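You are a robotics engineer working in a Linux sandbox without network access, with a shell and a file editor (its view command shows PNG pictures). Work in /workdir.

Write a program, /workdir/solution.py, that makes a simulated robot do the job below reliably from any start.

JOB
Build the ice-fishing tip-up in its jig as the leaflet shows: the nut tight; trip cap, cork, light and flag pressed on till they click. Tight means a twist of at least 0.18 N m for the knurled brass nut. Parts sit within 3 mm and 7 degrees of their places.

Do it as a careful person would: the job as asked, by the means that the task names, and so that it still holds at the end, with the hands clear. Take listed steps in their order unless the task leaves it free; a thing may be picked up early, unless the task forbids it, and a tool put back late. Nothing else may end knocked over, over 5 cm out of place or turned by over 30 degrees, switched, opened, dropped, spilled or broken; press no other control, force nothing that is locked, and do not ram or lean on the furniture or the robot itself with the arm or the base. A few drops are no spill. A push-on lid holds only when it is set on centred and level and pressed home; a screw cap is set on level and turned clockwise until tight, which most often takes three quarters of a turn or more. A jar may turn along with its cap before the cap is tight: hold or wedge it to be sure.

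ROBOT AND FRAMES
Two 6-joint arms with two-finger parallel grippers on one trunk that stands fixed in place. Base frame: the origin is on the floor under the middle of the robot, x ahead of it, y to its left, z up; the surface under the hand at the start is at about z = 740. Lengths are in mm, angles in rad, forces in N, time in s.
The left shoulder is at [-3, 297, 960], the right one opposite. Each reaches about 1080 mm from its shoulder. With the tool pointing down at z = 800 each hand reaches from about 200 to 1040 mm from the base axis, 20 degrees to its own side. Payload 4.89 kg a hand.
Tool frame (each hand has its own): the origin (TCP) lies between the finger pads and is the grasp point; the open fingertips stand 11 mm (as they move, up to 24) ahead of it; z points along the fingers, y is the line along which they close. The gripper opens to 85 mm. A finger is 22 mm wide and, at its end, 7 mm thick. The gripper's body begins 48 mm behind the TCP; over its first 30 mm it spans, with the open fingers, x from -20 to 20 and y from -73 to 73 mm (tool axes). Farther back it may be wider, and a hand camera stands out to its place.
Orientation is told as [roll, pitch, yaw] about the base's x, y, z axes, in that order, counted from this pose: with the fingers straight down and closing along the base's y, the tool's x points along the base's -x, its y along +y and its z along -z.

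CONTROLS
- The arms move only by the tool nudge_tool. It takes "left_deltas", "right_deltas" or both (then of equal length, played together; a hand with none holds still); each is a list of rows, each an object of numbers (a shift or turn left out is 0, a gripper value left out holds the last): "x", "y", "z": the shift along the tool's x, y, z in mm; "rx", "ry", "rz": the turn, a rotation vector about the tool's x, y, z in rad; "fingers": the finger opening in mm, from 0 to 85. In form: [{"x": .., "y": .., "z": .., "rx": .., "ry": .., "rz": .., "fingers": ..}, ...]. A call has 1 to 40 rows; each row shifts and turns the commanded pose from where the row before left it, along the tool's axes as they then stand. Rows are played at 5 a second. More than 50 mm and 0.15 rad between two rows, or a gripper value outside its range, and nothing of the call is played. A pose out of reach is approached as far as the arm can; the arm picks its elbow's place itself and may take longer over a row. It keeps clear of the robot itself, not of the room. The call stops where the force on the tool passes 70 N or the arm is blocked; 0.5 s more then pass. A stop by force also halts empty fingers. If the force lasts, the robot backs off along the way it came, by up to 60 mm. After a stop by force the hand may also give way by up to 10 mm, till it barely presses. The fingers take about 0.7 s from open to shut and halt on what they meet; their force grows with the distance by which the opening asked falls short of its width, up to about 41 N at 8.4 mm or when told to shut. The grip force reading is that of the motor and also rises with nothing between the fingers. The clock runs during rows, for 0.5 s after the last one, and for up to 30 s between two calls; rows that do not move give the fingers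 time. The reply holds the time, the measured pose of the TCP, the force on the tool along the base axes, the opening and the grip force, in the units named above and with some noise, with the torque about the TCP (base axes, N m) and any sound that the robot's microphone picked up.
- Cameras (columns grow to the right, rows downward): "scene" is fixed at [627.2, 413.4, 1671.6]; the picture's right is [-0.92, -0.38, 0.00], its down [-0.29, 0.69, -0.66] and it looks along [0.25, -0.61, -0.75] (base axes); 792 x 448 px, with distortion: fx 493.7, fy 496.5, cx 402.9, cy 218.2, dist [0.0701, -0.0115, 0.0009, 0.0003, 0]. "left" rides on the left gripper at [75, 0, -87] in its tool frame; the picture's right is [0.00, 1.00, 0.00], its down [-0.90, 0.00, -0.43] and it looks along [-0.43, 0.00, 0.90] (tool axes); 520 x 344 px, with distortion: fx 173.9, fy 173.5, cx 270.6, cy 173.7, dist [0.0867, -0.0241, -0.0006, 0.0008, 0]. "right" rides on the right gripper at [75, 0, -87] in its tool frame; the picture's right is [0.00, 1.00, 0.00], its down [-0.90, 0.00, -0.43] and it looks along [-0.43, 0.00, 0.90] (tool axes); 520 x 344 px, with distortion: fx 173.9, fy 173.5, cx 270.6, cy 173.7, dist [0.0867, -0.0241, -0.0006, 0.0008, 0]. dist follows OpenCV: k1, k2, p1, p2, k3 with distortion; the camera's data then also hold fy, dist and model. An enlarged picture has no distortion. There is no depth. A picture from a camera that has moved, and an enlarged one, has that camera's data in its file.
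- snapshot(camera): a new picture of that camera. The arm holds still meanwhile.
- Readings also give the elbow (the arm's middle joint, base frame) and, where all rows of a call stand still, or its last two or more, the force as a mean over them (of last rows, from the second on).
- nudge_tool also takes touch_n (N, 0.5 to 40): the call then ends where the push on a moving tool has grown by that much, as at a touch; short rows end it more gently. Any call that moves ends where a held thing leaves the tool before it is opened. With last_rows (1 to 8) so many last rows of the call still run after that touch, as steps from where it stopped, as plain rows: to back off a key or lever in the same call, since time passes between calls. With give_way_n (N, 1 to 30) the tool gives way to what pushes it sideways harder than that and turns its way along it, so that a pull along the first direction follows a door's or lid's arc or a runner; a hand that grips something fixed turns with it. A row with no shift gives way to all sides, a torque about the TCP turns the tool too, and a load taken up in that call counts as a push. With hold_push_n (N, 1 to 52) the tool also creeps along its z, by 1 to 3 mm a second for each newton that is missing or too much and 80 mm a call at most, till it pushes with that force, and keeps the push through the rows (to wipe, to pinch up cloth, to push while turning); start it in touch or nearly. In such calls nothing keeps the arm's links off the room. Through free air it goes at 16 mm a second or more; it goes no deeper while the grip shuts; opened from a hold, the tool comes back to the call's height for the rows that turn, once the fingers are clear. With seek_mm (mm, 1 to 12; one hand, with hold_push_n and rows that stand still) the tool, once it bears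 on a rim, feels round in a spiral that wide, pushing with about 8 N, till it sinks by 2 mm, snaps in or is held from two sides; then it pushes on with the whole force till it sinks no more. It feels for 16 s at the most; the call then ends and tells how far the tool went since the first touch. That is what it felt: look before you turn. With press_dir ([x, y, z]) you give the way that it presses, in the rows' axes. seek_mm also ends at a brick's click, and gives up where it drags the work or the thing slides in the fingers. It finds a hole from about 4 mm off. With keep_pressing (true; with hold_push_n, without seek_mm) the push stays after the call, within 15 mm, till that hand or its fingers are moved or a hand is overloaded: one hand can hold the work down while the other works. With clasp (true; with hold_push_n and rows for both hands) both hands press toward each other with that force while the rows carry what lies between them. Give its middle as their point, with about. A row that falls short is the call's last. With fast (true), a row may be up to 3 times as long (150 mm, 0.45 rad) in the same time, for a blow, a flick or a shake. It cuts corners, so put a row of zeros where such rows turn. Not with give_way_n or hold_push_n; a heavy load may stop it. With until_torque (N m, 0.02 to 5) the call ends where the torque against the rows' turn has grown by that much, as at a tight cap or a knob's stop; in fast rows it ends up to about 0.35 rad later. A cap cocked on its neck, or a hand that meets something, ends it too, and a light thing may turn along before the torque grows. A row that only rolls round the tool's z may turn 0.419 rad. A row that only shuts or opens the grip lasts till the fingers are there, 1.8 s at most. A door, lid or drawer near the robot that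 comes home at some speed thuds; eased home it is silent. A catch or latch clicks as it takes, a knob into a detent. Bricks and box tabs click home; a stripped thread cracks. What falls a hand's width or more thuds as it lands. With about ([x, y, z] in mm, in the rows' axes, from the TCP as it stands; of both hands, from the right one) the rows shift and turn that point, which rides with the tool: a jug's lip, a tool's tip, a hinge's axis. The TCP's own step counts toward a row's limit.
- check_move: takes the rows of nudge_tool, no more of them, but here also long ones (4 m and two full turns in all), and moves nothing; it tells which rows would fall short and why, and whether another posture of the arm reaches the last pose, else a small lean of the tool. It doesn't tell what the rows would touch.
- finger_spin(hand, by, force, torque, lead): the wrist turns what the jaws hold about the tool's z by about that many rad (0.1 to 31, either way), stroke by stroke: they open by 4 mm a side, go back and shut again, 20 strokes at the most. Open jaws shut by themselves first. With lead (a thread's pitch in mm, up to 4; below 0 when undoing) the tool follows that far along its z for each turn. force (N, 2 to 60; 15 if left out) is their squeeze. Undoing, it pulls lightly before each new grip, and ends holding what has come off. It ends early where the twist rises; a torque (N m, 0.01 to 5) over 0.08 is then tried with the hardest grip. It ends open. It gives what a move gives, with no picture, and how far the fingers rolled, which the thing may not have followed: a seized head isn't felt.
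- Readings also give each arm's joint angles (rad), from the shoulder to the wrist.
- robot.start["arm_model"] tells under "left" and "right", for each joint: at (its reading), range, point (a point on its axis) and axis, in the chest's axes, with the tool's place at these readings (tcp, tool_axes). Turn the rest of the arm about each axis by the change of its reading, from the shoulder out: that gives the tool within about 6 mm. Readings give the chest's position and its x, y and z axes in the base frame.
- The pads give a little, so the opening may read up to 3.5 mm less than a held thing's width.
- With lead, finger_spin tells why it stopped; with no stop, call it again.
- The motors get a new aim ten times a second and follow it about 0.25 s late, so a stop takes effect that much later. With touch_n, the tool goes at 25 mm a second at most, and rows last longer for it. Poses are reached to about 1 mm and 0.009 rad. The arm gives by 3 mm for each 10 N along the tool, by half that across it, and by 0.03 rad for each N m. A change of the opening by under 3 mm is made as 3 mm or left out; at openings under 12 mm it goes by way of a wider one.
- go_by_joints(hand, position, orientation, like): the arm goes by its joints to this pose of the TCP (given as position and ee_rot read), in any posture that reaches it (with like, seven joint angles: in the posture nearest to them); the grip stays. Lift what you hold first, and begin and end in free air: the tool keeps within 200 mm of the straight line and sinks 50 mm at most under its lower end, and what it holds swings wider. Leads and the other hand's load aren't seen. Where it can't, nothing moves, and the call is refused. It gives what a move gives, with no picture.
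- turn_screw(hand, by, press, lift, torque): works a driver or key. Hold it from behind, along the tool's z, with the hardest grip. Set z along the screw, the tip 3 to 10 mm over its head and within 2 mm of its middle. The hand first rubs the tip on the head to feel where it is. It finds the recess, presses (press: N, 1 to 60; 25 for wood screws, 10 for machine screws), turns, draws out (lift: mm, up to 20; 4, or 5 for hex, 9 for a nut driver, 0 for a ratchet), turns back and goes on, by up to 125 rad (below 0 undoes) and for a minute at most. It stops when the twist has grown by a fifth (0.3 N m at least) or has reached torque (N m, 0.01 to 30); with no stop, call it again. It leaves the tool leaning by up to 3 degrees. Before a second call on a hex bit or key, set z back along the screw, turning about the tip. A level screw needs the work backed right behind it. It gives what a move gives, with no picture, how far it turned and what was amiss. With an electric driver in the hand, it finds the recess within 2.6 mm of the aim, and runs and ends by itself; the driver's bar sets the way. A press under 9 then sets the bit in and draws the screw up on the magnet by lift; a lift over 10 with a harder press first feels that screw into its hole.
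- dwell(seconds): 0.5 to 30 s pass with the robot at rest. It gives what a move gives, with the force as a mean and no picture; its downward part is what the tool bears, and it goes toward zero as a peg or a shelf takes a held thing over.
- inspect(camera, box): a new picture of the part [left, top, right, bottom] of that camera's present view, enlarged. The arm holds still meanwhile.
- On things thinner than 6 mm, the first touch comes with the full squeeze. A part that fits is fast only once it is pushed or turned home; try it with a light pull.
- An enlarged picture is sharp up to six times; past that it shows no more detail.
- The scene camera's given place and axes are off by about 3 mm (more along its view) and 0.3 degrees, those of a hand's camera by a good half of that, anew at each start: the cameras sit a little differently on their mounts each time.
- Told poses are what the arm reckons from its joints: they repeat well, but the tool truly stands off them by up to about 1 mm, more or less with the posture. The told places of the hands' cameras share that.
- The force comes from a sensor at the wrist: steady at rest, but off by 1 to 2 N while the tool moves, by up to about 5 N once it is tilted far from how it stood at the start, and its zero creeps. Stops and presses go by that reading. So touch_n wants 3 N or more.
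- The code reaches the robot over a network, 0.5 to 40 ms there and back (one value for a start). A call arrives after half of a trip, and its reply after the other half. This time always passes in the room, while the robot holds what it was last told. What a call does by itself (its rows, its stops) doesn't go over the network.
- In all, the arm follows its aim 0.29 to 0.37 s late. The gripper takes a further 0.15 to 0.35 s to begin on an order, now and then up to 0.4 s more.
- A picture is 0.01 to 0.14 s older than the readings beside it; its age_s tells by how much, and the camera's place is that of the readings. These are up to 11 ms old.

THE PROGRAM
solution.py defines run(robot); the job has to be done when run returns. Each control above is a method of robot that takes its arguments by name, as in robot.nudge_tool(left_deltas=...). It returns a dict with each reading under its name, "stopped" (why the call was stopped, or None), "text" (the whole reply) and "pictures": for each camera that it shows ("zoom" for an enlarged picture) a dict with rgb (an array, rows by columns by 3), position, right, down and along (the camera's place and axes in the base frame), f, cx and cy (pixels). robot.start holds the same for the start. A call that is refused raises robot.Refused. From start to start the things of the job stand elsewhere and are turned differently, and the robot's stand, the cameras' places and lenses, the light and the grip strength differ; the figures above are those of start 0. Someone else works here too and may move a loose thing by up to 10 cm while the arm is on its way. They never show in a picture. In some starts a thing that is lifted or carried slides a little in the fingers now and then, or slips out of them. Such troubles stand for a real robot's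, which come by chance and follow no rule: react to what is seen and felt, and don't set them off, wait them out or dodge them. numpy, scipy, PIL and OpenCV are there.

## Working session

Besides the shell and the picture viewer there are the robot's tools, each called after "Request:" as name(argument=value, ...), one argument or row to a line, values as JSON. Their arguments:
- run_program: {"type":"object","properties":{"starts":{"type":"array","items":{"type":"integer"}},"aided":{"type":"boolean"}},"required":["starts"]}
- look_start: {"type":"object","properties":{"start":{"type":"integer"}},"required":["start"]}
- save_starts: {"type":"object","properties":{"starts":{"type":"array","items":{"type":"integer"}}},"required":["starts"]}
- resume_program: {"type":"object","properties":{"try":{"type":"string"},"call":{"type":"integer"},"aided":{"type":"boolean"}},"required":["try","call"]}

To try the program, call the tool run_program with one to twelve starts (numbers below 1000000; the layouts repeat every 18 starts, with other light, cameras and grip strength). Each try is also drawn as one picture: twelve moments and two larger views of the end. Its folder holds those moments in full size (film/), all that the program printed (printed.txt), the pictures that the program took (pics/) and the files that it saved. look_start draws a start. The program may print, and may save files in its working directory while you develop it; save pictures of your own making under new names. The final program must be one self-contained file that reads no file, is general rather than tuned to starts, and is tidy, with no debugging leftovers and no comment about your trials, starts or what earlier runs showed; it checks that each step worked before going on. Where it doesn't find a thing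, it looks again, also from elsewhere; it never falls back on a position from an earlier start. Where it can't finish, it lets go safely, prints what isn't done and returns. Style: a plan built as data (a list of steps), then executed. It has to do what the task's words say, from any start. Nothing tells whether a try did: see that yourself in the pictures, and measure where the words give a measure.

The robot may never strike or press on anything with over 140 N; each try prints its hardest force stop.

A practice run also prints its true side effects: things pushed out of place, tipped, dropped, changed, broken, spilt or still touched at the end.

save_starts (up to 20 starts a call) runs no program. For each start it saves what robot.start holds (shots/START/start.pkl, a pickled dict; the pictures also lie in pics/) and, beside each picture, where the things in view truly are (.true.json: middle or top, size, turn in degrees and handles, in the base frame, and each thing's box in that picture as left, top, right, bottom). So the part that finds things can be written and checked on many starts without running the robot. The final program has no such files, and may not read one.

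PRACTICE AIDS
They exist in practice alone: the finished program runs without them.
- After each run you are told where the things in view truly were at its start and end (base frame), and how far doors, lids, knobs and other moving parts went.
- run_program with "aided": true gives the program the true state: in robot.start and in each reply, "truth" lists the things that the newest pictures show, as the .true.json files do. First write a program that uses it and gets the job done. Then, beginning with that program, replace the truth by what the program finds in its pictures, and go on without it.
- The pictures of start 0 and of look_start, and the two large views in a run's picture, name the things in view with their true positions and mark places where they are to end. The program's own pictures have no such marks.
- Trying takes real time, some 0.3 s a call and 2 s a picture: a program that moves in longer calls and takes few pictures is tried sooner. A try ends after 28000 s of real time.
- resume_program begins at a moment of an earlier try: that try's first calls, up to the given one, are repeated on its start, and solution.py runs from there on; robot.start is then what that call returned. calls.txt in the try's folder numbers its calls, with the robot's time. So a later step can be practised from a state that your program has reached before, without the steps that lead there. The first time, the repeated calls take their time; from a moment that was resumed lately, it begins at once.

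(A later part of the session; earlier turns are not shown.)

```bash
cd /workdir && cat src/80_hand.py && sed -n 1,200p src/20_parts.py && cat src/25_plan.py
```

```text
# ---------------------------------------------------------------------------
# Handling: take a part, keep track of it in the fingers, and put it down.
# ---------------------------------------------------------------------------

TOUCH = 5.0
GRIPPED = np.array([0.4, 0.5, 0.4, 0.4, 0.7, 0.5])
SLIDING = np.array([3, 0.3, 3, 0.3, 3, 0.3])


@dataclass
class Hold:
    """A part in the fingers: where it came from, its pose in the hand, and how pictures misread that pose."""
    part: Thing
    transfer: Transfer
    origin: np.ndarray
    held: np.ndarray
    misread: np.ndarray = field(default_factory=lambda: np.eye(4))


def centred(held, grip):
    """The pose in the hand after the fingers have pushed the part to their middle and squared it."""
    frame = held @ grip.frame
    squared = about(frame[:3, 3], swing(frame[:3, 1], Y * np.sign(frame[1, 1])))
    return shift(y=-frame[1, 3]) @ squared @ held


def slid(view, shape, before):
    """Edge support and pose of a held part that may have slid along the pull of its weight and swung about the pads."""
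    axes, pads, still = view.tool[:3, :3], carry(view.tool, Z * 15), np.zeros((1, 3))
    aside = unit(cross(axes[:, 1], Z))
    ways = np.array([cross(axes[:, 1], aside), aside])
    whole = edge_lengths(view, shape, before, still)[0, 0] + 1

    def merits(pose, shifts):
        change = pose @ inverse(before)
        doubt = np.abs((carry(change, pads) - pads + shifts) @ ways.T) @ (0.002, 0.02) + 0.086 * np.linalg.norm(turn_of(change))
        return (-0.2, 0.4) @ edge_lengths(view, shape, pose, shifts) / whole - 0.3 * doubt, 0.7 * doubt

    def fit(start, head_start=0.0):
        pose = fit_edges([view], shape, start, SLIDING, 4 if head_start else 3, axes)
        support = (edge_support([view], shape, pose) + edge_support([view], shape, pose, axes.T[::2])) / 2
        return head_start + support + np.subtract(*merits(pose, still))[0], support, pose

    shifts, guesses, starts = np.array(list(itertools.product(range(-6, 15, 2), (-2.5, 0, 2.5)))) @ ways, [], []
    for angle in spaced(-45, 45, min(6, math.degrees(4.5 / shape.radius))):
        swung = about(pads, turn(axes[:, 1], angle)) @ before
        guesses += zip(merits(swung, shifts)[0], (shift(*way) @ swung for way in shifts))
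    for _, guess in heapq.nlargest(120, guesses, key=lambda guess: guess[0]):
        if len(starts) < 10 and all(seen_shift(view, shape, guess, start) > 1.8 for start in starts):
            starts.append(guess)
    return max([fit(before, 0.14)] + [fit(start) for start in starts], key=lambda result: result[0])[1:]


def spin_of(views, shape, pose):
    """Degrees by which a round part with a bar or a cloth has turned about its own axis."""
    yaws, give = np.arange(-24, 25, 1.5), np.array([0.5, 0.5, 0.5, 0.5, 0.5, 0.01])
    fits = (fit_edges(views, shape, pose @ turn(Z, yaw), give, 1.5, pose[:3, :3]) for yaw in yaws)
    supports = np.convolve([edge_support(views, shape, fit) for fit in fits], (0.3, 0.4, 0.3), "same")
    return yaws[np.argmax(supports - 0.003 * np.abs(yaws))]


class Handler(Scout):
    hold = None

    @property
    def load(self):
        return self.hold and (self.hold.part.shape, self.hold.held)

    def is_holding(self):
        return self.arm.opening > self.hold.transfer.grip.width - 5

    def take(self, part, transfer, views, fitted=True):
        """Grasp and lift a loose part that the views show; fitted asks for its exact pose in the hand."""
        arm, pose = self.arm, self.bench.poses[part]
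        self.set_fingers(transfer.opening)
        self.bench = replace(self.bench, failures=self.bench.failures + (transfer.tool_at(pose),))
        self.travel(transfer.tool_at(pose, HOVER))
        last = self.without([arm.look(carry(pose, part.shape.hull))], part)
        pose = self.refined(views + last, part, pose, 2.5)
        if in_sight(last, part.shape, pose) > 0.15 and edge_support(last, part.shape, settled(last, part, pose, 2.5)) < SEEN:
            raise Trouble(f"the {part.name} has moved")
        self.note(part, pose)
        self.grasp(part, transfer)
        if fitted:
            self.learn_hold()
        lifted = shift(z=3) @ arm.aim
        arm.play([lifted] + straight(lifted, transfer.tool_at(pose, HOVER), 10))
        self.check_grip()

    def grasp(self, part, transfer):
        """From the hovering pose, close the fingers on a part."""
        arm, pose = self.arm, self.bench.poses[part]
        tool, above = transfer.tool_at(pose), transfer.tool_at(pose, HOVER)
        if not arm.play(straight(arm.aim, above) + straight(above, tool, 6), touch_n=TOUCH + 2):
            arm.settle(tool)
        if np.linalg.norm((arm.pose - tool)[:3, 3]) < 3:
            if part.is_thin and carry(tool, fingers_shape(0).hull)[:, 2].min() > underside(part, pose) - 0.5:
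                grounded = arm.line(shift(z=-5) @ tool, 0.5, touch_n=3.5)
                arm.line(shift(z=0.8) @ arm.aim if grounded else tool)
            arm.fingers(0)
            self.hold = Hold(part, transfer, pose, centred(inverse(arm.pose) @ pose, transfer.grip))
            if self.is_holding() and arm.opening < transfer.grip.width + (2 if transfer.grip.skew is None else 10):
                return self.note(part, None)
            self.hold = None
            arm.fingers(transfer.opening)
        arm.line(above, 12)
        raise Trouble(f"the {part.name} wasn't grasped")

    def hand_view(self):
        near = carry(self.hold.held, self.hold.part.shape.cloud)
        near = near[np.linalg.norm(near, axis=1) < 130]
        return self.without([self.arm.look(carry(self.arm.pose, near))], self.hold.part)

    def learn_hold(self):
        """Refine the pose in the hand, and note how a free fit reads it, if the part is well seen there."""
        hold, views = self.hold, self.hand_view()
        shape, tool = hold.part.shape, views[0].tool
        pose = fit_edges(views, shape, tool @ hold.held, GRIPPED, 2.5, tool[:3, :3])
        read = fit_edges(views, shape, pose, SLIDING, 4, tool[:3, :3])
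        if edge_support(views, shape, read) > BORNE_OUT and np.linalg.norm(carry(read - pose, shape.middle)) < 4.5:
            hold.held, hold.misread = inverse(tool) @ pose, inverse(pose) @ read

    def follow_slide(self):
        """Look whether the part has slid, swung or spun in the fingers; take account of it, and tell about how much.

        A change that hardly shows in the picture is as likely a trick of the light, and is passed over.
        """
        hold, views = self.hold, self.hand_view()
        shape, tool = hold.part.shape, views[0].tool
        before = hold.held @ hold.misread
        support, pose = slid(views[0], shape, tool @ before)
        if support < SEEN + 0.05:
            raise Trouble(f"the {hold.part.name} has turned in the fingers")
        moved = seen_shift(views[0], shape, tool @ before, pose)
        if moved > 0.9:
            hold.held = inverse(tool) @ pose @ inverse(hold.misread)
        if hold.part in (CAP, FLAG):
            spin = spin_of(views, shape, pose)
            hold.held = hold.held @ turn(Z, spin)
            moved = max(moved, abs(spin))
        return moved

    def follow_touch(self, rise):
        """A touch shows the part to be that much higher than was thought; the error lies along the line of sight."""
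        hold = self.hold
        sight = unit((hold.held[:3, 3] - self.arm.mount[:3, 3]) * (1, 0, 1))
        slope = sight @ self.arm.pose[2, :3]
        hold.held = shift(*sight * np.clip(rise * slope / (slope ** 2 + 0.08), -5, 5)) @ hold.held

    def check_grip(self):
        if not self.is_holding():
            raise Trouble(f"the {self.hold.part.name} has slipped out")

    def bring(self, goal, height):
        """Carry the part to a height over a pose."""
        self.travel(shift(z=height) @ goal @ inverse(self.hold.held))
        self.check_grip()

    def height(self, goal):
        """How far the held part is above a pose."""
        return (self.arm.pose @ self.hold.held)[2, 3] - goal[2, 3]

    def lower(self, goal, to, force=TOUCH, step=1.0):
        """Go down till the part is at that height over a pose, or touches."""
        self.check_grip()
        self.arm.line(shift(z=to - self.height(goal)) @ self.arm.aim, step, touch_n=force)
        self.check_grip()

    def let_go(self, pose, leave):
        arm, hold = self.arm, self.hold
        arm.fingers(max(hold.transfer.grip.width, arm.opening) + LETTING_GO)
        self.hold = None
        self.note(hold.part, pose)
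        arm.line(shift(*leave * HOVER) @ arm.aim, 12, touch_n=2 * TOUCH)

    def set_down(self, goal, leave, anyhow=False):
        """Put the part down by touch."""
        self.bring(goal, 20 + ENTRY_GAP)
        self.lower(goal, 10, step=4)
        if self.height(goal) < 13:
            self.lower(goal, -6, 3.5)
        if self.height(goal) > 9 and not anyhow:
            self.arm.line(shift(z=20) @ self.arm.aim)
            raise Trouble(f"something lies where the {self.hold.part.name} was to be put")
        self.let_go(goal, leave)

    def downward(self, force):
        """Options that keep up a push straight down during a move."""
        return {"hold_push_n": force, "press_dir": [float(v) for v in -self.arm.aim[2, :3]]}

    def drag(self, part):
        """Draw a part to a better place under the shut fingertips, if there is a way."""
        if not (poses := dragging(self.bench, part)):
            return False
        arm, (above, first, last, away) = self.arm, poses
        self.bench = replace(self.bench, failures=self.bench.failures + (first,))
        self.set_fingers(0)
        self.travel(above)
        arm.play(straight(above, shift(z=4) @ first, 6) + straight(shift(z=4) @ first, shift(z=-2) @ first, 1), touch_n=TOUCH)
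        start, way_back = arm.aim, above @ inverse(first)
        if np.linalg.norm((start - first)[:3, 3]) < 5:
            arm.line(last @ inverse(first) @ start, 4, **self.downward(TOUCH))
            self.note(part, fallen(part, shift(*(arm.aim - start)[:3, 3]) @ self.bench.poses[part]))
            way_back = away @ inverse(last)
        arm.line(way_back @ arm.aim, 12, touch_n=2 * TOUCH)
        return True

    def free_hand(self):
        """After trouble: put back what is still held, or note about where it fell."""
        arm, hold = self.arm, self.hold
        if hold is None:
            return
        arm.call("dwell", seconds=1.5)
        if arm.opening > 2:
            hold.transfer = replace(hold.transfer, grip=replace(hold.transfer.grip, width=arm.opening))
        goal = hold.transfer.grip.squared(hold.origin)
        if self.bench.room(shift(z=4) @ goal @ inverse(hold.held), arm.opening) <= 0:
            goal = hold.transfer.tool_at(hold.origin) @ hold.held
            goal = shift(z=max(0, TABLE - underside(hold.part, goal))) @ goal
        try:
            self.check_grip()
            self.set_down(goal, hold.transfer.come, anyhow=True)
        except Trouble:
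            pose = fallen(hold.part, arm.pose @ hold.held)
            if self.is_holding():
                arm.line(pose @ inverse(hold.held), 4, touch_n=TOUCH)
            self.let_go(pose, Z)
# ---------------------------------------------------------------------------
# The kit. A part's frame has its origin under the part and z up, as it is built in.
# ---------------------------------------------------------------------------

TABLE = 740.0
UPRIGHT, UPSIDE_DOWN, ON_SIDE = np.eye(4), turn(X, 180), turn(Y, 90)


@dataclass(frozen=True, eq=False)
class Rest:
    """A way of lying about: how the thing is tipped, after how many degrees it looks the same, and its support."""
    tipped: np.ndarray
    period: float = 360.0
    lift: float = 0.0


@dataclass(frozen=True, eq=False)
class Grip:
    """Where the pads meet a part. The frame's y is the closing line and its x runs along the part.

    A grip that doesn't build only serves to move the part. With a skew, the pads come at an angle and square it.
    """
    frame: np.ndarray
    width: float
    builds: bool = True
    skew: np.ndarray = None

    def squared(self, pose):
        """The part's pose once the fingers have shut."""
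        return pose if self.skew is None else pose @ self.frame @ self.skew @ inverse(self.frame)


@dataclass(frozen=True, eq=False)
class Thing:
    """Rests are in order of likelihood. It looks the same when turned about z by a multiple of period.

    Let go in one of its leanings, it tips over onto its next side.
    """
    name: str
    shape: Shape
    rests: tuple
    grips: tuple = ()
    period: int = 360
    reversible: bool = False
    leanings: tuple = ()

    @property
    def is_thin(self):
        return self.shape.half.min() < 3

    def likes(self, pose, step=30):
        """The poses in which it would look just as in this one."""
        sides = [UPRIGHT] + [about(self.shape.middle, UPSIDE_DOWN)] * self.reversible
        return [pose @ turn(Z, yaw) @ side for side in sides for yaw in np.arange(0, 360, self.period or step)]

    def laid(self, rest):
        """Its pose in that rest, over the origin of a table's frame."""
        middle = carry(rest.tipped, self.shape.middle)
        return shift(-middle[0], -middle[1], rest.lift - carry(rest.tipped, self.shape.hull)[:, 2].min()) @ rest.tipped


def grips_round(z, diameter, step=15, builds=True, skew=None):
    return tuple(Grip(shift(z=z) @ turn(Z, a) @ turn(Y, -90), diameter, builds, skew) for a in range(0, 180, step))


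def moving_grips(waist, *sections):
    """Further grips for a round part that lies on its side, at some (z, diameter) sections.

    Only its waist may be met askew; near an end the pads would squeeze it out.
    """
    return (sum((grips_round(*section, builds=False) for section in (waist, *sections)), ())
            + sum((grips_round(*waist, builds=False, skew=turn(Z, angle)) for angle in (-40, -25, -12, 12, 25, 40)), ()))


def grip_ends(length):
    return (Grip(shift(z=length / 2) @ turn(X, 90), length, builds=False),)


def ring(x, z, diameter, colour=None, bore=0.0):
    return Round((z - 0.05, z + 0.05), diameter, colour, bore, shift(x))


def stick(length, bridge, colour):
    """A stick along x with a half lap; bridge is the height range that is left in the middle."""
    return [Block((11.3, length / 2), 22, (0, 19.6), colour), Block((-11.3, -length / 2), 22, (0, 19.6), colour),
            Block(22.6, 22, bridge, colour), ring(0, bridge[0], 8.6), ring(0, bridge[1], 8.6)]


def stick_grips():
    """Grips for building, for a far reach at a slant, and shallow ones for turning a stick over."""
    places = (-27, 27, -60, 60, -90, 90)
    return (tuple(Grip(shift(x, 0, 10), 22.0, builds=abs(x) < 40) for x in places)
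            + tuple(Grip(shift(x, 0, 17), 22.0, False, turn(X, roll)) for x in places for roll in (-21, -13, 13, 21))
            + tuple(Grip(shift(x, 0, 1), 22.0, builds=False) for x in places)
            + tuple(Grip(shift(x, y, 10) @ turn(X, 90), 20.0, builds=False) for x in places for y in (-8, 8)))


def jig_solids():
    solids = [Block(70, 250, (0, 4.3), "wood"), Block(48, 48, (4.3, 28.2), "umber"), Block(16, 16, (28.15, 28.25))]
    for end in (-1, 1):
        solids.append(Block(40, (end * 98, end * 112), (4.3, 109.6), "wood"))
        solids += [Block((side * 11.5, side * 20), (end * 98, end * 112), (109.6, 120), "umber") for side in (-1, 1)]
    return solids


STICK_RESTS = (Rest(UPRIGHT), Rest(turn(X, 90)), Rest(turn(X, -90)), Rest(UPSIDE_DOWN))
STICK_LEANINGS = tuple(Rest(turn(X, roll)) for roll in (-36, 36, -126, 126))
WASHER_RESTS = (Rest(UPRIGHT, 0, lift=14), Rest(UPRIGHT, 0))
PEG_HOLES = {"green": -105.0, "white": -62.0, "red": 105.0}

JIG = Thing("jig", Shape(jig_solids(), 7), (Rest(UPRIGHT, 180),))
HOLDER = Thing("shaft holder", Shape([Block(200, 40, (0, 23.5), "wood")], 7), (Rest(UPRIGHT, 180),))
RACK = Thing("washer rack", Shape([Block(106, 24, (0, 3.5), "wood"), Block(106, (3, 7), (3.5, 14), "wood"),
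                                   Block(106, (-7, -3), (3.5, 14), "wood")], 5), (Rest(UPRIGHT, 180),))
STAND_SHEET = Block(420, 3, (0, 305), "paper", shift(y=-94.5) @ turn(X, -29.1))
STAND = Thing("leaflet stand", Shape([Block(420, 192, (0, 1.5), "paper"), STAND_SHEET], 18), (Rest(UPRIGHT),))
STAND_RIBS = Shape([Block(8, (-80, 0), (0, 200), pose=shift(x, 96) @ turn(X, 28)) for x in (-126, 126)], 12)

SHAFT = Thing("spool shaft", Shape([
    Block(15, 15, (0, 24), "brass"), Round((24, 28.7), 28, "brass"), Round((28.7, 127), 8, "steel"),
    Round((127, 157.5), 8, "steel"), Round((157.5, 158.5), (8, 6), "steel")], 3.5),
    (Rest(UPRIGHT, 0, lift=5), *(Rest(turn(Y, 94) @ turn(Z, roll)) for roll in (0, 30, 60))),
    grips_round(140, 8) + grips_round(100, 8) + grips_round(55, 8), 90)
SPOOL = Thing("line spool", Shape([
    Round((0, 2.6), 58, "white", 9), Round((2.6, 19.3), 51.4), Round((19.3, 22), 58, "white"),
    Round((22, 35.7), 24, "white", 9)], 4),
    (Rest(UPRIGHT, 0), Rest(UPSIDE_DOWN, 0), Rest(ON_SIDE)), grips_round(29, 24) + grips_round(13, 58) + grip_ends(36), 0)
RED_WASHER = Thing("red drag washer", Shape([Round((0, 3.8), 28, "red", 9)], 2.5),
                   WASHER_RESTS, grips_round(3.8, 28), 0, reversible=True)
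TUBE = Thing("black guide tube", Shape([Round((0, 35.7), 18, "black", 9)], 2.5),
             (Rest(UPRIGHT, 0), Rest(ON_SIDE, 180)), grips_round(26, 18) + grips_round(18, 18) + grip_ends(36), 0,
             reversible=True)
PALE_STICK = Thing("pale cross stick", Shape(stick(270, (0, 9.6), "pale"), 5),
                   STICK_RESTS, stick_grips(), 180, leanings=STICK_LEANINGS)
ORANGE_STICK = Thing("orange flag stick", Shape(
    stick(250, (10, 19.6), "orange") + [ring(x, 19.65, 20, colour, 6.3) for colour, x in PEG_HOLES.items()], 5),
    STICK_RESTS, stick_grips(), leanings=STICK_LEANINGS)
STEEL_WASHER = Thing("steel top washer", Shape([Round((0, 3.8), 22, "steel", 9)], 2.5),
                     WASHER_RESTS, grips_round(3.8, 22), 0, reversible=True)
NUT = Thing("knurled brass nut", Shape([Round((0, 3.5), 18, "brass", 8), Round((3.5, 13.7), 27.7, "brass", 8)], 2.5),
            (Rest(UPRIGHT, 0), Rest(UPSIDE_DOWN, 0), Rest(ON_SIDE)),
            grips_round(9, 28) + grips_round(4.5, 28, builds=False) + grips_round(12.7, 28, builds=False), 0)
CAP = Thing("black trip cap", Shape([
    Round((0, 17.7), 16, "black"), Round((-34, 34), 3.2, "steel", pose=shift(z=14.4) @ ON_SIDE)], 2.5),
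    (Rest(UPRIGHT, 180), Rest(UPSIDE_DOWN, 180), Rest(turn(X, 90))),
    tuple(Grip(shift(z=10) @ turn(Z, a) @ turn(Y, -90), 16.0) for a in (0, -15, 15)) + grip_ends(18)
    + tuple(Grip(shift(z=z) @ turn(Z, a) @ turn(Y, -90), width, builds=False)
            for z, width in ((14.4, 68.0), (4, 16.0)) for a in (80, 85, 90, 95, 100)), 180)
CORK = Thing("hook cork", Shape([Round((0, 14.2), 5.8, "pale"), Round((14.2, 35.8), (18.2, 20.5), "pale")], 2.5),
             (Rest(turn(Y, 86)), Rest(UPSIDE_DOWN, 0)),
             grips_round(30, 20) + moving_grips((25, 19.5), (39, 20), (6, 6), (-1, 6)) + grip_ends(36), 0)
LIGHT = Thing("green strike light", Shape([
    Round((0, 13.8), 5.7, "black"), Round((13.8, 32), 17.7, "black"), Round((32, 44), 16, "green"),
    Round((44, 49), (16, 8), "green")], 2.5), (Rest(turn(Y, 91)),),
    grips_round(30, 18) + moving_grips((28, 18), (47, 16), (39, 16), (19, 18), (6, 6), (-1, 6)) + grip_ends(49), 0)
FLAG = Thing("red signal flag", Shape([
    Round((0, 13.5), 5.7, "steel"), Round((13.5, 35.3), 20.6, "red"), Round((35.3, 113), 4.2, "white"),
    Round((113, 127.5), 12, "red"), Block((2, 50), 1, (65, 105), "red")], 3),
    (Rest(turn(Y, 92) @ turn(Z, 80)), Rest(turn(Y, 92) @ turn(Z, -80))),
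    grips_round(30, 21, step=5) + moving_grips((24, 21), (6, 6), (120, 12)))
# ---------------------------------------------------------------------------
# The leaflet, step by step.
# ---------------------------------------------------------------------------

@dataclass(frozen=True, eq=False)
class Step:
    """The part goes to seat, a pose in the frame of base. It first engages entry mm above that.

    It counts as seen there from a score of proof on.
    """
    part: Thing
    base: Thing
    seat: np.ndarray
    entry: float
    finish: str
    proof: float = 0.32

    def goal(self, bench):
        return bench.poses[self.base] @ self.seat


PLAN = [
    Step(SHAFT, JIG, shift(z=5), 24, "lay"),
    Step(SPOOL, SHAFT, shift(z=29.7), 129, "lay"),
    Step(RED_WASHER, SHAFT, shift(z=66), 93, "lay"),
    Step(TUBE, SHAFT, shift(z=70), 89, "lay"),
    Step(PALE_STICK, SHAFT, shift(z=106) @ turn(Z, 90), 53, "lay"),
    Step(ORANGE_STICK, SHAFT, shift(z=106) @ turn(Z, 180), 43, "lay"),
    Step(STEEL_WASHER, SHAFT, shift(z=126), 33, "lay", proof=0.7),
    Step(NUT, SHAFT, shift(z=130), 29, "screw"),
    Step(CAP, SHAFT, shift(z=149.5), 9, "press"),
    Step(CORK, ORANGE_STICK, shift(PEG_HOLES["white"], 0, 6), 14, "press"),
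    Step(LIGHT, ORANGE_STICK, shift(PEG_HOLES["green"], 0, 6), 14, "press", proof=0.26),
    Step(FLAG, ORANGE_STICK, shift(PEG_HOLES["red"], 0, 6), 14, "press"),
]
```

```bash
cd /workdir && cat src/30_sight.py && cat tools/lib.py tools/ed.py tools/res.sh exp/debug.py exp/drop.py
```

```text
# ---------------------------------------------------------------------------
# Sight: match the shapes to pictures, first by colour and then by edges.
# ---------------------------------------------------------------------------

# Colours from lit to shaded: log lightness, log red / green and log green / blue, less those of the mat.
SWATCHES = {
    "mat": [(0.15, 0.02, -0.02), (-0.6, -0.05, 0.06)],
    "black": [(-0.25, 0.21, -0.17), (-1.1, 0.2, -0.1), (-2.2, 0.15, 0.15), (-1.5, 0.55, 0.1)],
    "brass": [(0.38, 0.31, 0.05), (-0.1, 0.42, 0.5), (-0.7, 0.53, 1.4)],
    "green": [(0.1, -0.25, 0.3), (-0.1, -0.6, 0.42), (-0.5, -1.0, 0.65), (-1.3, -0.5, 0.8)],
    "orange": [(0.3, 0.55, 0.03), (0.0, 0.85, 0.05), (-0.5, 0.88, 0.65), (-0.8, 0.93, 1.4)],
    "pale": [(0.48, 0.3, 0.0), (0.2, 0.37, 0.06), (-0.3, 0.4, 0.22)],
    "paper": [(0.65, 0.23, -0.13), (0.15, 0.29, -0.06), (-0.5, 0.33, 0.03), (-1.2, 0.42, 0.2)],
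    "red": [(0.08, 0.8, -0.13), (-0.25, 1.25, -0.06), (-0.85, 1.65, 0.22)],
    "steel": [(0.55, 0.2, -0.17), (0.0, 0.22, -0.15), (-0.4, 0.42, 0.15)],
    "umber": [(0.1, 0.42, 0.02), (-0.8, 0.58, 0.34), (-1.3, 0.68, 0.65)],
    "white": [(0.65, 0.23, -0.13), (0.15, 0.25, -0.08), (-0.3, 0.27, -0.03)],
    "wood": [(0.25, 0.57, 0.03), (-0.2, 0.72, 0.29), (-0.6, 0.82, 0.65), (-1.0, 0.9, 1.3)],
}
SWATCH_SPREAD = np.array([0.3, 0.13, 0.13], np.float32)
COLOURS = list(SWATCHES)


def bilinear(image, uv):
    return cv2.remap(image, uv.astype(np.float32), None, cv2.INTER_LINEAR, borderMode=cv2.BORDER_REPLICATE)


@lru_cache(maxsize=None)
def likeness_table():
    """How much each tint of a 64-step cube is like each colour, from 0 to 1."""
    cube = np.stack(np.meshgrid(*[np.arange(64, dtype=np.float32)] * 3, indexing="ij"), axis=-1).reshape(-1, 3)
    tints = (cube * (0.06, 0.05, 0.05) + (-2.5, -1.3, -0.9)) / SWATCH_SPREAD
    slack = 1 + 0.8 * np.clip(-0.5 - tints[:, 0] * SWATCH_SPREAD[0], 0, 1.5)
    table = []
    for colour, swatches in SWATCHES.items():
        nodes = np.array(swatches) / SWATCH_SPREAD
        squares = [((tints - a - np.outer(np.clip((tints - a) @ (b - a) / ((b - a) @ (b - a)), 0, 1), b - a)) ** 2).sum(axis=1)
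                   for a, b in zip(nodes, nodes[1:])]
        table.append(1 / (1 + (np.minimum.reduce(squares) / (1 if colour == "mat" else slack ** 2)) ** 2))
    table = np.array(table, np.float32)
    table[1:] *= 1 - table[0]
    return table


class View:
    """One undistorted picture from the hand; covers are (shape, pose) pairs that may stand in front."""

    def __init__(self, picture, tool, mount, fingers):
        self.rgb, self.focal = picture["rgb"], picture["f"]
        self.centre = np.array([picture["cx"], picture["cy"]]) - 0.5
        self.size = np.array(self.rgb.shape[1::-1])
        self.tool, self.camera = tool, tool @ mount
        self.fingers, self.covers = (fingers, tool), []

    @property
    def eye(self):
        return self.camera[:3, 3]

    def local(self, points):
        return (points - self.eye) @ self.camera[:3, :3]

    def project(self, points):
        local = self.local(points)
        return local[..., :2] / np.maximum(local[..., 2:], 1.0) * self.focal + self.centre

    def inside(self, uv, border=1):
        return ((uv >= border) & (uv <= self.size - 1 - border)).all(axis=-1)

    def sees(self, points, border=1):
        seen = self.inside(self.project(points), border)
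        for shape, pose in [self.fingers] + self.covers:
            back = inverse(pose)
            seen[seen] = ~shape.hides(carry(back, points[seen]), carry(back, self.eye))
        return seen

    @cached_property
    def smooth(self):
        """A picture in which equal contrasts count alike in light and shade."""
        return cv2.GaussianBlur(np.log(self.rgb.astype(np.float32) + 40), (0, 0), 1.0)

    @cached_property
    def tints(self):
        """Each pixel's place in the likeness table; the mat serves as the grey card."""
        red, green, blue = cv2.split(np.log(cv2.GaussianBlur(self.rgb, (0, 0), 0.7).astype(np.float32) + 12))
        tint = np.dstack([(red + green + blue) / 3, red - green, green - blue])
        greenish = tint[((tint > (4.0, -0.4, 0.05)) & (tint < (5.4, -0.08, 0.4))).all(axis=2)]
        mat = (4.93, -0.19, 0.18)
        if len(greenish) > 0.04 * red.size:
            mat = np.percentile(greenish[::7, 0], 70), *np.median(greenish[::7, 1:], axis=0)
        cell = np.clip(np.rint((tint - mat - (-2.5, -1.3, -0.9)) / (0.06, 0.05, 0.05)), 0, 63).astype(np.int32)
        return cell @ np.array([4096, 64, 1], np.int32)

    def likeness(self, colour):
        return likeness_table()[COLOURS.index(colour)][self.tints]

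    def accounted_for(self):
        """Pixels that show the fingers or a known thing."""
        masks = {}
        for shape, pose in [self.fingers] + self.covers:
            for solid in shape.solids:
                corners = carry(pose @ solid.pose, solid.hull())
                if (self.local(corners)[:, 2] > 10).any():
                    outline = cv2.convexHull(np.clip(self.project(corners), -2e4, 2e4).astype(np.int32))
                    colour = None if solid is STAND_SHEET else solid.colour
                    mask = masks.setdefault(colour, np.zeros(self.rgb.shape[:2], np.uint8))
                    cv2.fillConvexPoly(mask, outline, 1)
        return np.logical_or.reduce([(cv2.dilate(mask, np.ones((5, 5))) > 0) & (colour is None or self.likeness(colour) > 0.2)
                                     for colour, mask in masks.items()])

    def evidence(self, colours):
        """For each colour and pixel, from -1 (something else) to 1 (that colour), with a rim of zeros."""
        known = self.accounted_for()
        maps = np.array([np.where(known, 0, 2 * self.likeness(colour) - 1) for colour in colours], np.float32)
        return np.pad(maps, ((0, 0), (1, 1), (1, 1)))


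class Template:
    """Coloured points on the skin of a thing in a given pose, for trying at many places."""

    DIRECTIONS = np.array([Z] + [carry(turn(Z, a) @ turn(Y, slant), Z) for slant in (20, 42, 66) for a in range(0, 360, 30)])

    def __init__(self, shape, pose, count=300):
        points, normals, _ = shape.skin
        paint = np.full(len(points), "", "U8")
        for solid, local in zip(shape.solids, shape.local):
            paint[solid.distance(carry(local, points)) < 0.2] = solid.colour or ""
        shown = np.array([np.clip(normals @ d - 0.15, 0, 0.7) * ~shape.hides(points + 0.3 * normals, 1e4 * d)
                          for d in self.DIRECTIONS @ pose[:3, :3]], np.float32)
        keep = np.random.default_rng(0).permutation(np.flatnonzero((paint != "") & (shown.mean(axis=0) > 0.03)))
        self.colours, which, sizes = np.unique(paint[keep], return_inverse=True, return_counts=True)
        rank = np.cumsum(np.eye(len(sizes))[which], axis=0)[np.arange(len(which)), which]
        order = np.argsort(rank / np.sqrt(sizes[which]))[:count]
        self.points, self.shown, self.which = carry(pose, points[keep[order]]), shown[:, keep[order]], which[order]
        self.middle = carry(pose, shape.middle)
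        tops = np.flatnonzero((self.shown[0] > 0.5) & (self.which == np.argmax(sizes)))
        crowding = (np.linalg.norm(self.points[tops, None] - self.points[tops], axis=2) < 3 * shape.step).sum(axis=1)
        self.anchor = tops[np.argmax(crowding)]

    def score(self, sights, places, count=None):
        """Summed evidence, and the weight of the points that tell anything, for places (x, y, yaw in rad)."""
        points, which = self.points[:count].T.astype(np.float32), self.which[:count]
        feet = np.column_stack([places[:, :2], np.full(len(places), TABLE)])
        turns = Rotation.from_rotvec(np.outer(places[:, 2], Z)).as_matrix().reshape(-1, 3, 3)
        total, weight = np.zeros((2, len(places)))
        for view, evidence in sights:
            slack = view.focal * np.linalg.norm(points, axis=0).max() / np.maximum(view.local(feet)[:, 2:], 50)
            near = np.flatnonzero(view.inside(view.project(feet), -slack))
            for some in np.array_split(near, 1 + len(near) * len(which) // 200_000):
                axes = (view.camera[:3, :3].T @ turns[some]).astype(np.float32)
                local = axes @ points + view.local(feet[some]).astype(np.float32)[:, :, None]
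                towards = np.einsum("mi,mij->mj", view.eye - feet[some] - self.middle, turns[some])
                shown = self.shown[np.argmax(towards @ self.DIRECTIONS.T, axis=1), :count] / len(which)
                depth = np.maximum(local[:, 2], 1) / view.focal
                u, v = (np.clip(local[:, i] / depth + view.centre[i] + 1.5, 0, view.size[i] + 1).astype(int) for i in (0, 1))
                values = evidence[which, v, u]
                total[some] += (shown * values).sum(axis=1)
                weight[some] += (shown * (values != 0)).sum(axis=1)
        return total, weight


def colour_matches(views, thing, rest, area, count=4):
    """Distinct poses in an area (a convex outline) at which the thing's colours fit best."""
    template, step = Template(thing.shape, thing.laid(rest)), thing.shape.step
    sights = [(view, view.evidence(template.colours)) for view in views]
    anchor = template.points[template.anchor]
    seeds = grid_in(area, step, TABLE + anchor[2])
    lit = np.zeros(len(seeds), bool)
    for view, evidence in sights:
        u, v = np.clip(view.project(seeds) + 1.5, 0, view.size + 1).astype(int).T
        lit |= evidence[template.which[template.anchor], v, u] > 0
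    yaws = np.radians(spaced(0, rest.period, min(15, math.degrees(step / thing.shape.radius))))
    if not lit.any():
        return []
    places = np.vstack([np.column_stack([seeds[lit, :2] - carry(turn(Z, math.degrees(yaw)), anchor)[:2], np.full(lit.sum(), yaw)])
                        for yaw in yaws])
    for points, kept in ((20, 12000), (70, 3000), (None, 3000)):
        total, weight = template.score(sights, places, points)
        places = places[np.argsort(-total / np.sqrt(weight + 0.2))[:kept]]
    matches = []
    while len(places) and len(matches) < count:
        x, y, yaw = places[0]
        matches.append(shift(x, y, TABLE) @ turn(Z, math.degrees(yaw)) @ thing.laid(rest))
        turned = np.abs(np.sin((places[:, 2] - yaw) * 180 / max(rest.period, 1))) > 0.2
        places = places[turned | (np.hypot(places[:, 0] - x, places[:, 1] - y) > max(12, 0.2 * thing.shape.radius))]
    return matches


def colour_support(views, shape, pose):
    """From -1 to 1: how well the pictures show the shape's colours at that pose; little in sight counts little."""
    foot = shift(*carry(pose, shape.middle)[:2], TABLE)
    template = Template(shape, inverse(foot) @ pose)
    total, weight = template.score([(v, v.evidence(template.colours)) for v in views], np.array([[*foot[:2, 3], 0]]))
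    return float(total[0] / (weight[0] + 0.06))


def mat_outline(views, centre, radius):
    """Convex outline of the work mat, as far as it lies within a radius."""
    cells = np.stack(np.meshgrid(*[np.arange(c - radius, c + radius, 8.0) for c in centre[:2]], [TABLE]), axis=-1)[:, :, 0]
    votes = np.zeros(cells.shape[:2], np.float32)
    for view in views:
        uv = view.project(cells)
        votes += view.inside(uv) * (bilinear(view.likeness("mat"), uv) > 0.7)
    green = (votes > 0) & (np.linalg.norm(cells[..., :2] - centre[:2], axis=2) < radius)
    _, labels = cv2.connectedComponents(cv2.morphologyEx(green.astype(np.uint8), cv2.MORPH_OPEN, np.ones((5, 5))))
    largest = labels == 1 + np.argmax(np.bincount(labels.ravel(), minlength=2)[1:])
    return outline_of(cells[largest]) if largest.any() else None


def edge_matches(view, shape, pose, reach):
    """For the shape's edges: points, picture normals, distances (mm) to the picture's edges, strengths."""
    points, tangents = shape.edges(carry(inverse(pose), view.eye))
    points, tangents = carry(pose, points), tangents @ pose[:3, :3].T
    seen = view.sees(points, 3)
    points, tangents = points[seen], tangents[seen]
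    if len(points) < 5:
        return None
    uv = view.project(points)
    along = unit(view.project(points + 0.1 * tangents) - uv)
    normals = along[:, ::-1] * (1, -1)
    scale = view.local(points)[:, 2] / view.focal
    span = max(2.0, reach / np.median(scale))
    pitch = max(0.5, span / 24)
    offsets = np.arange(-round(span / pitch) - 2, round(span / pitch) + 3) * pitch
    lines = uv[:, None] + offsets[:, None] * normals[:, None]
    profile = sum(bilinear(view.smooth, lines + k * along[:, None]) for k in (-1.5, 0, 1.5)) / 3
    slope = np.linalg.norm(profile[:, 2:] - profile[:, :-2], axis=2) / min(2 * pitch, 3)
    left, middle, right = slope[:, :-2], slope[:, 1:-1], slope[:, 2:]
    offsets = offsets[2:-2]
    merit = np.where((middle >= left) & (middle > right), np.sqrt(middle), 0) * np.exp(-(offsets / span) ** 2)
    at = np.arange(len(points)), merit.argmax(axis=1)
    bend = np.minimum(left[at] - 2 * middle[at] + right[at], -1e-9)
    found = offsets[at[1]] + pitch * np.clip((left[at] - right[at]) / (2 * bend), -0.5, 0.5)
    strength = np.where(merit[at] > 0, np.clip((middle[at] - 0.012) / 0.06, 0, 1), 0)
    return points, normals, found * scale, strength, span * np.median(scale)


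def edge_gradients(view, points, normals):
    """Direction (base frame) in which moving each point moves it along its picture normal."""
    local = view.local(points)
    return np.column_stack([normals, -(normals * local[:, :2]).sum(axis=1) / local[:, 2]]) @ view.camera[:3, :3].T


def twisted(pose, point, twist):
    return shift(*twist[:3]) @ about(point, turn(np.degrees(twist[3:6]))) @ pose


def robust_step(rows, gaps, trust, reach, stiffness, moved):
    """Least squares that lets go of stray matches and keeps near the first guess."""
    step = np.zeros(len(moved))
    for tolerance in (1.0, 0.6, 0.4, 0.3):
        weight = trust / (1 + ((gaps - rows @ step) / (tolerance * reach)) ** 2) ** 2
        step = np.linalg.solve(rows.T @ (rows * weight[:, None]) + stiffness, rows.T @ (gaps * weight) - stiffness @ moved)
    return step


def fit_edges(views, shape, pose, give, within=4.0, axes=np.eye(3)):
    """Move a pose till the shape's edges lie on the pictures' edges.

    give tells how far it may plausibly be off along (mm) and about (degrees) the three axes.
    """
    both = np.kron(np.eye(2), axes)
    stiffness = both @ np.diag(1 / np.r_[give[:3], np.radians(give[3:])] ** 2) @ both.T
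    moved = np.zeros(6)
    for reach in np.geomspace(within, 0.6, 2 + round(2.8 * math.log(within / 0.6))):
        middle = carry(pose, shape.middle)
        matches = [(v, m) for v in views if (m := edge_matches(v, shape, pose, reach))]
        if not matches:
            break
        rows, gaps, trust, spans = [], [], [], []
        for view, (points, normals, gap, strength, span) in matches:
            gradient = edge_gradients(view, points, normals)
            rows.append(np.hstack([gradient, np.cross(points - middle, gradient)]))
            gaps.append(gap)
            trust.append(strength / (0.5 + 0.5 * span) ** 2)
            spans.append(np.full(len(gap), span))
        rows, gaps, trust, spans = (np.concatenate(a) for a in (rows, gaps, trust, spans))
        step = robust_step(rows, gaps, trust, spans, stiffness, moved)
        moved += step
        pose = twisted(pose, middle, step)
    return pose


def edge_hits(views, shape, pose):
    """For the shape's edge points in sight: how well the pictures bear them out, and the directions across them."""
    hits, across = [np.empty(0)], [np.empty((0, 3))]
    for view in views:
        if match := edge_matches(view, shape, pose, 1.0):
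            points, normals, gap, strength, span = match
            hits.append(strength * (np.abs(gap) < 0.5 * span))
            across.append(unit(edge_gradients(view, points, normals)))
    return np.concatenate(hits), np.vstack(across)


def edge_support(views, shape, pose, ways=()):
    """Share of the shape's edges that the pictures bear out; with ways, the least share among edges across each."""
    hits, across = edge_hits(views, shape, pose)
    weights = [np.ones(len(hits))] + [(across @ way) ** 4 for way in ways]
    return float(min((hits @ weight + 0.5) / (weight.sum() + 1) for weight in weights)) if len(hits) else 0.0


def edge_lengths(view, shape, pose, shifts):
    """With the pose moved by each shift: the picture length of its edges in sight, and of those that lie on a contrast."""
    points, tangents = shape.edges(carry(inverse(pose), view.eye))
    stride = 1 + len(points) // 200
    points, tangents = carry(pose, points[::stride]), stride * tangents[::stride] @ pose[:3, :3].T
    along = view.project(points + tangents) - view.project(points)
    across = 1.1 * unit(along)[:, ::-1] * (1, -1) * view.focal / view.local(points)[:, 2:]
    moved = shifts[:, None] + points
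    lengths = view.sees(moved.reshape(-1, 3)).reshape(len(shifts), -1) * np.linalg.norm(along, axis=1)
    if not lengths.any():
        return np.zeros((2, len(shifts)))
    sides = [bilinear(view.smooth, view.project(moved) + side * across) for side in (-1, 1)]
    met = np.clip((np.linalg.norm(sides[0] - sides[1], axis=2) - 0.05) / 0.15, 0, 1)
    return np.array([lengths.sum(axis=1), (lengths * met).sum(axis=1)])


def seen_shift(view, shape, pose, other):
    """How far (mm) the shape's edges move in the picture between two poses."""
    points = shape.edges(carry(inverse(pose), view.eye))[0]
    before, after = carry(pose, points), carry(other, points)
    moves = (view.project(after) - view.project(before)) * view.local(before)[:, 2:] / view.focal
    return math.sqrt((moves ** 2).sum(axis=1) @ view.sees(before) / max(1, view.sees(before).sum()))


def fit_mount(views, shape, pose, mount):
    """Fit a standing thing's pose together with the camera's place on the tool; views need several wrist turns."""
    stiffness = np.diag(1 / np.r_[10, 10, 0.3, np.radians([0.05, 0.05, 3]), 2, 2, 2, np.radians([0.25] * 3)] ** 2)
    moved = np.zeros(12)
    for reach in (5, 4, 3, 3, 2, 2, 1.5, 1.5, 1, 1, 0.7, 0.7):
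        middle = carry(pose, shape.middle)
        rows, gaps, trust = [], [], []
        for view in views:
            view.camera = view.tool @ mount
            if match := edge_matches(view, shape, pose, reach):
                points, normals, gap, strength, _ = match
                gradient = edge_gradients(view, points, normals)
                own = -gradient @ view.camera[:3, :3]
                rows.append(np.hstack([gradient, np.cross(points - middle, gradient), own, np.cross(view.local(points), own)]))
                gaps.append(gap)
                trust.append(strength)
        rows, gaps, trust = (np.concatenate(a) for a in (rows, gaps, trust))
        step = robust_step(rows, gaps, trust, reach, stiffness, moved)
        moved += step
        pose, mount = twisted(pose, middle, step), mount @ shift(*step[6:9]) @ turn(np.degrees(step[9:]))
    return pose, mount
import sys,pickle,glob,time,os
os.chdir('/workdir'); sys.path.insert(0,'tools')
for _f in sorted(glob.glob('src/*.py')): exec(compile(open(_f).read(),_f,'exec'))
np.set_printoptions(precision=2,suppress=True,linewidth=160)
from sheet import sheet
def load(k):
    return pickle.load(open(glob.glob(f'runs/00[89]_start{36+k}/data.pkl')[0],'rb'))
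def mkview(e,mount=None): return View(e['pic'],e['tool'],CAMERA_MOUNT if mount is None else mount,fingers_shape(round(e['w'])))
def draw(v,S,P,im=None,col=(255,255,0),r=3):
    im=v.rgb.copy() if im is None else im
    p,_=S.edges(carry(inverse(P),v.eye)); p=carry(P,p); p=p[v.local(p)[:,2]>10]
    for u in v.project(p):
        if v.inside(u): cv2.circle(im,tuple(int(round(a*4)) for a in u),r,col,-1,cv2.LINE_AA,2)
    return im
ALL={t.name:t for t in [JIG,HOLDER,RACK,SHAFT,SPOOL,RED_WASHER,TUBE,PALE_STICK,ORANGE_STICK,STEEL_WASHER,NUT,CAP,CORK,LIGHT,FLAG]}
ALL['tip-up leaflet']=ALL['carburetor leaflet']=STAND
REF=pickle.load(open('exp/ref.pkl','rb'))
def loadfit(run,n):
    F=pickle.load(open(f'runs/{run}/fit{n:03d}.pkl','rb')); vs=[]
    for e in F['views']:
        v=View(dict(rgb=cv2.imdecode(e['jpg'],1),f=e['f'],cx=e['c'][0]+.5,cy=e['c'][1]+.5),e['tool'],inverse(e['tool'])@e['camera'],fingers_shape(e['w']))
        v.covers=[((STAND if n=='stand' else ALL[n]).shape,p) for n,p in e['covers']]; vs.append(v)
    F['views']=vs; F['thing']=ALL[F['name']]; return F
def state(run,tag):
    S=pickle.load(open(f'runs/{run}/state_{tag}.pkl','rb')); K=Kinematics.__new__(Kinematics); K.__dict__.update(S['kin'])
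    return Bench(K,{ALL[n]:p for n,p in S['poses'].items()},S['stands'],S['mat'])
COL=dict(black=(0,0,0),brass=(200,160,0),green=(0,220,0),orange=(255,120,30),pale=(230,210,150),paper=(235,235,235),red=(230,0,0),steel=(150,160,180),umber=(90,60,30),white=(255,255,255),wood=(160,80,30))
def topmap(B,sc=.62,title=''):
    im=np.full((int(1150*sc),int(900*sc),3),90,np.uint8)
    px=lambda p:np.int32(np.column_stack([(p[:,0]-380)*sc,(330-p[:,1])*sc]))
    cv2.fillConvexPoly(im,px(B.mat),(110,150,125))
    for S,P in sorted(B.covers,key=lambda c:-c[0].radius):
        for s in S.solids:
            o=px(outline_of(carry(P@s.pose,s.hull()))); cv2.fillConvexPoly(im,o,COL.get(s.colour,(60,100,60))); cv2.polylines(im,[o],True,(60,60,60))
    for r in (800,920,1000): cv2.circle(im,tuple(px(B.kinematics.base[None])[0].tolist()),int(r*sc),(0,0,255))
    cv2.putText(im,title,(8,30),0,1,(255,255,0),2); return im
def sub(f,a,b):
    import glob
    f=glob.glob('/workdir/src/'+f+'*')[0] if not f.endswith('.py') else f
    s=open(f).read(); assert s.count(a)==1,(f,a,s.count(a)); open(f,'w').write(s.replace(a,b))
#!/bin/bash
# res.sh TRY FIRST LAST "x,y"|None : build a program that resumes from a saved state
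cd /workdir; echo "FROM,FIRST,UPTO,AT='$1',$2,$3,($4)" > /tmp/res.py; bash tools/build.sh exp/debug.py exp/resume.py /tmp/res.py
import pickle, time, re, traceback, os
np.set_printoptions(precision=2,suppress=True,linewidth=200)
LOG=open('log.txt','w'); T0=time.time(); TRUTH={}; NCALL=[0]; NPIC=[0]
NAMES={t.name:t for t in [JIG,HOLDER,RACK]+PARTS}
def log(*a): print(*a,file=LOG,flush=True)
_print=print
class Spy:
    def __init__(s,robot): s._r=robot; s.start=robot.start; s.Refused=robot.Refused
    def __getattr__(s,n):
        f=getattr(s._r,n)
        def g(**k):
            r=f(**k); NCALL[0]+=1
            for t in r.get('truth') or []: TRUTH[t['name']]=t
            if n!='inspect':
                rows=k.get('right_deltas') or []
                opt={a:(np.round(b,2).tolist() if isinstance(b,list) else b) for a,b in k.items() if not a.endswith('deltas') and a!='hand'}
                extra=[l for l in r['text'].split('\n') if l and not l.startswith(('left_','right_','clock','chest','right joints','left joints'))]
                fi=rows[0].get('fingers') if rows else None
                ex=' '.join(extra).replace("the force on the tool changed by as much as was asked; the commanded pose now lies on the row's line, as far along as the tool got",'TOUCH').replace(' (right hand)','')
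                log(f"  {NCALL[0]} {'' if n=='nudge_tool' else n} n{len(rows)}{'' if fi is None else ' f%.0f'%fi} {opt or ''} t={r['clock']:.0f} p={r['right_position']} F={r['right_force']} w={r['right_width']}", ex[:400])
            return r
        return g
def draw(v,S,P,im,col=(255,255,0),r=3):
    p,_=S.edges(carry(inverse(P),v.eye)); p=carry(P,p); p=p[v.sees(p)]
    for u in v.project(p): cv2.circle(im,tuple(int(round(a*4)) for a in u),r,col,-1,cv2.LINE_AA,2)
SHAPES={id(t.shape):t for t in NAMES.values()}
LAST={}
def record(who,t,views,pose,out,axes=np.eye(3),note=''):
    shape=t.shape
    d=(carry(out,shape.middle)-carry(pose,shape.middle))@axes; a=np.degrees(turn_of(out@inverse(pose)))@axes
    tr=TRUTH.get(t.name); NPIC[0]+=1
    log(f"FIT {NPIC[0]} {who} {t.name.split()[-1]} moved {np.round(d,1)} {np.round(a,1)} edge {edge_support(views,shape,out):.2f}/{edge_support(views,shape,out,list(axes.T)):.2f} at {np.round(out[:3,3],1)}", '' if not tr or 'centre' not in tr else f"err {np.round(carry(out,shape.middle)-tr['centre'],1)}"+(f" yaw {heading(out[:3,0]):.1f}/{tr.get('yaw')}" if who in('seat','hole') and t.period else ''),note)
    if not views: return
    ims=[]
    for v in views[-3:]:
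        im=v.rgb.copy(); draw(v,shape,out,im); ims.append(cv2.resize(im,(640,424),interpolation=cv2.INTER_AREA))
    cv2.imwrite(f'fit{NPIC[0]:03d}.jpg',np.hstack(ims)[:,:,::-1])
    pickle.dump(dict(name=t.name,who=who,pose=pose,out=out,axes=axes,views=[dict(jpg=cv2.imencode('.jpg',v.rgb,[1,97])[1],f=v.focal,c=v.centre,tool=v.tool,camera=v.camera,w=[w for w in range(90) if fingers_shape(w) is v.fingers[0]][0],covers=[(SHAPES[id(s)].name if id(s) in SHAPES else 'stand',p) for s,p in v.covers]) for v in views]),open(f'fit{NPIC[0]:03d}.pkl','wb'))
def around(cls,name,before=None,after=None):
    f=getattr(cls,name)
    def g(self,*a,**k):
        memo=before(self,*a) if before else None
        try: r=f(self,*a,**k)
        except Trouble as e:
            if after and name=='follow_slide': after(self,memo,'FAILED',*a)
            raise
        if after: after(self,memo,r,*a)
        return r
    setattr(cls,name,g)
def say(name,show=lambda *a:''): return lambda b,*a: log(f'> {name}',show(b,*a),f'[{time.time()-T0:.0f}s]')
def tdesc(b,part,tr,*a):
    t=tr.tool_at(b.bench.poses[part]); u=tr.goal@inverse(tr.held)
    return f"{part.name} cost {tr.cost:.1f} w{tr.grip.width:.0f}{' skew' if tr.grip.skew is not None else ''} tilt {angle_between(t[:3,2],-Z):.0f}/{angle_between(u[:3,2],-Z):.0f} slide {tr.slide} goal {np.round(tr.goal[:3,3],1)}"
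around(Handler,'take',say('take',tdesc)); around(Scout,'locate',say('locate',lambda b,t:t.name))
for n in ('enter','set_down','feel','wiggle','lay_anew','screw_anew','press_on_top','search','look_again','withdraw','drag','make_way'): around(Builder,n,say(n))
around(Scout,'close_looks',None,lambda b,m,r,*a:LAST.update(views=r))
around(Handler,'hand_view',None,lambda b,m,r,*a:LAST.update(views=r))
around(Scout,'refined',None,lambda b,m,r,views,t,pose,w:w<3 and record('hover',t,views[-1:],pose,r))
around(Scout,'examine',None,lambda b,m,r,t,g:record('confirm',t,r[2],g[0],r[1],note=f'n{len(g)} score {r[0]:.2f} up {np.round(r[1][2,:3],1)}'))
def held_after(who):
    def f(b,m,r):
        T=LAST['views'][0].tool; h=b.hold
        record(who,h.part,LAST['views'],T@m,T@h.held@(h.misread if who=='slide' else np.eye(4)),T[:3,:3],f"misread {np.round(T[:3,:3].T@carry(T@h.held@h.misread-T@h.held,h.part.shape.middle),1)} {r}" if who=='learn' else r if isinstance(r,str) else f'shift {r:.1f}')
    return f
around(Handler,'learn_hold',lambda b:b.hold.held,held_after('learn'))
around(Handler,'follow_slide',lambda b:b.hold.held@b.hold.misread,held_after('slide'))
def seat_after(b,m,r,st):
    vs=b.without(LAST['views'],st.part); record('seat',st.part,vs,m,m if r is None else r,note='NOT FOUND' if r is None else f'askew {is_askew(inverse(m)@r)} fastened {b.fastened}')
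around(Builder,'find_on_seat',lambda b,st:st.goal(b.bench),seat_after)
around(Builder,'find_hole',lambda b,st:b.bench.poses[st.base],lambda b,m,r,st:st.base is ORANGE_STICK and record('hole',st.base,LAST['views'],m,b.bench.poses[st.base]))
def low_before(b,goal,*a):
    p=b.arm.pose@b.hold.held; return f"from {np.round(p[:3,3]-goal[:3,3],1)} lean {np.round(np.degrees(turn_of(p@inverse(goal))),1)}"
around(Handler,'lower',low_before,lambda b,m,r,goal,*a:log('   lower',np.round(a,1),m,'height %.1f'%b.height(goal)))
def spot_after(b,m,r,thing,views,*a):
    P=b.bench.poses.get(thing); tr=TRUTH.get(thing.name)
    log('spot',thing.name,r,'' if P is None else f"q {quality(views,thing.shape,P):.2f} at {np.round(P[:3,3])} up {np.round(P[2,:3],1)} {'' if not tr else np.round(carry(P,thing.shape.middle)-tr['centre'],1)}",f'[{time.time()-T0:.0f}s]')
around(Scout,'spot',None,spot_after)
def save(b,work,st):
    pickle.dump(dict(call=NCALL[0],poses={t.name:p for t,p in b.bench.poses.items()},stands=b.bench.stands,mat=b.bench.mat,kin=b.bench.kinematics.__dict__,mount=b.arm.mount,aim=b.arm.aim,lens=b.arm.lens),open(f'state_{work.__name__}{PLAN.index(st)}.pkl','wb'))
    if work.__name__=='build': log('STEP',PLAN.index(st),st.part.name,'call',NCALL[0])
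around(Builder,'persist',save)
def print(*a,file=None,**k):
    if file is None: log('PRINT',*a)
    _print(*a,file=file,**k)
_run=run
def run(robot):
    robot=Spy(robot)
    for t in robot.start.get('truth',[]): TRUTH[t['name']]=t
    _run(robot)
import random as _random
_R={}
def _rng(b):
    if 'r' not in _R:
        _R['r']=r=_random.Random(int(abs(b.arm.robot.start['right_position'][0]*1000+b.arm.lens['f']*1000))+SALT)
        _R['todo']=set(r.sample(PARTS,NDROP))|set(ALWAYS); log('INJECT will drop',[p.name for p in _R['todo']])
    return _R['r']
_bring=Handler.bring
def bring(self,goal,height):
    r=_rng(self); p=self.hold.part; arm=self.arm
    if p in _R['todo']:
        _R['todo'].discard(p); u=r.choice([0,0,r.uniform(0.1,0.6),r.uniform(0.6,1)])
        poses=self.bench.route(arm.aim,arm.read("joint angles")[JOINTS],shift(z=height)@goal@inverse(self.hold.held),arm.opening,self.load) or []
        arm.play(poses[:round(u*len(poses))])
        log('INJECT drop',p.name,'at share %.2f'%u,np.round(arm.pose[:3,3]))
        arm.fingers(arm.opening+8); arm.fingers(0); raise Trouble('injected drop')
    return _bring(self,goal,height)
Handler.bring=bring
SALT,NDROP,ALWAYS=2,2,[SHAFT,PALE_STICK]
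```

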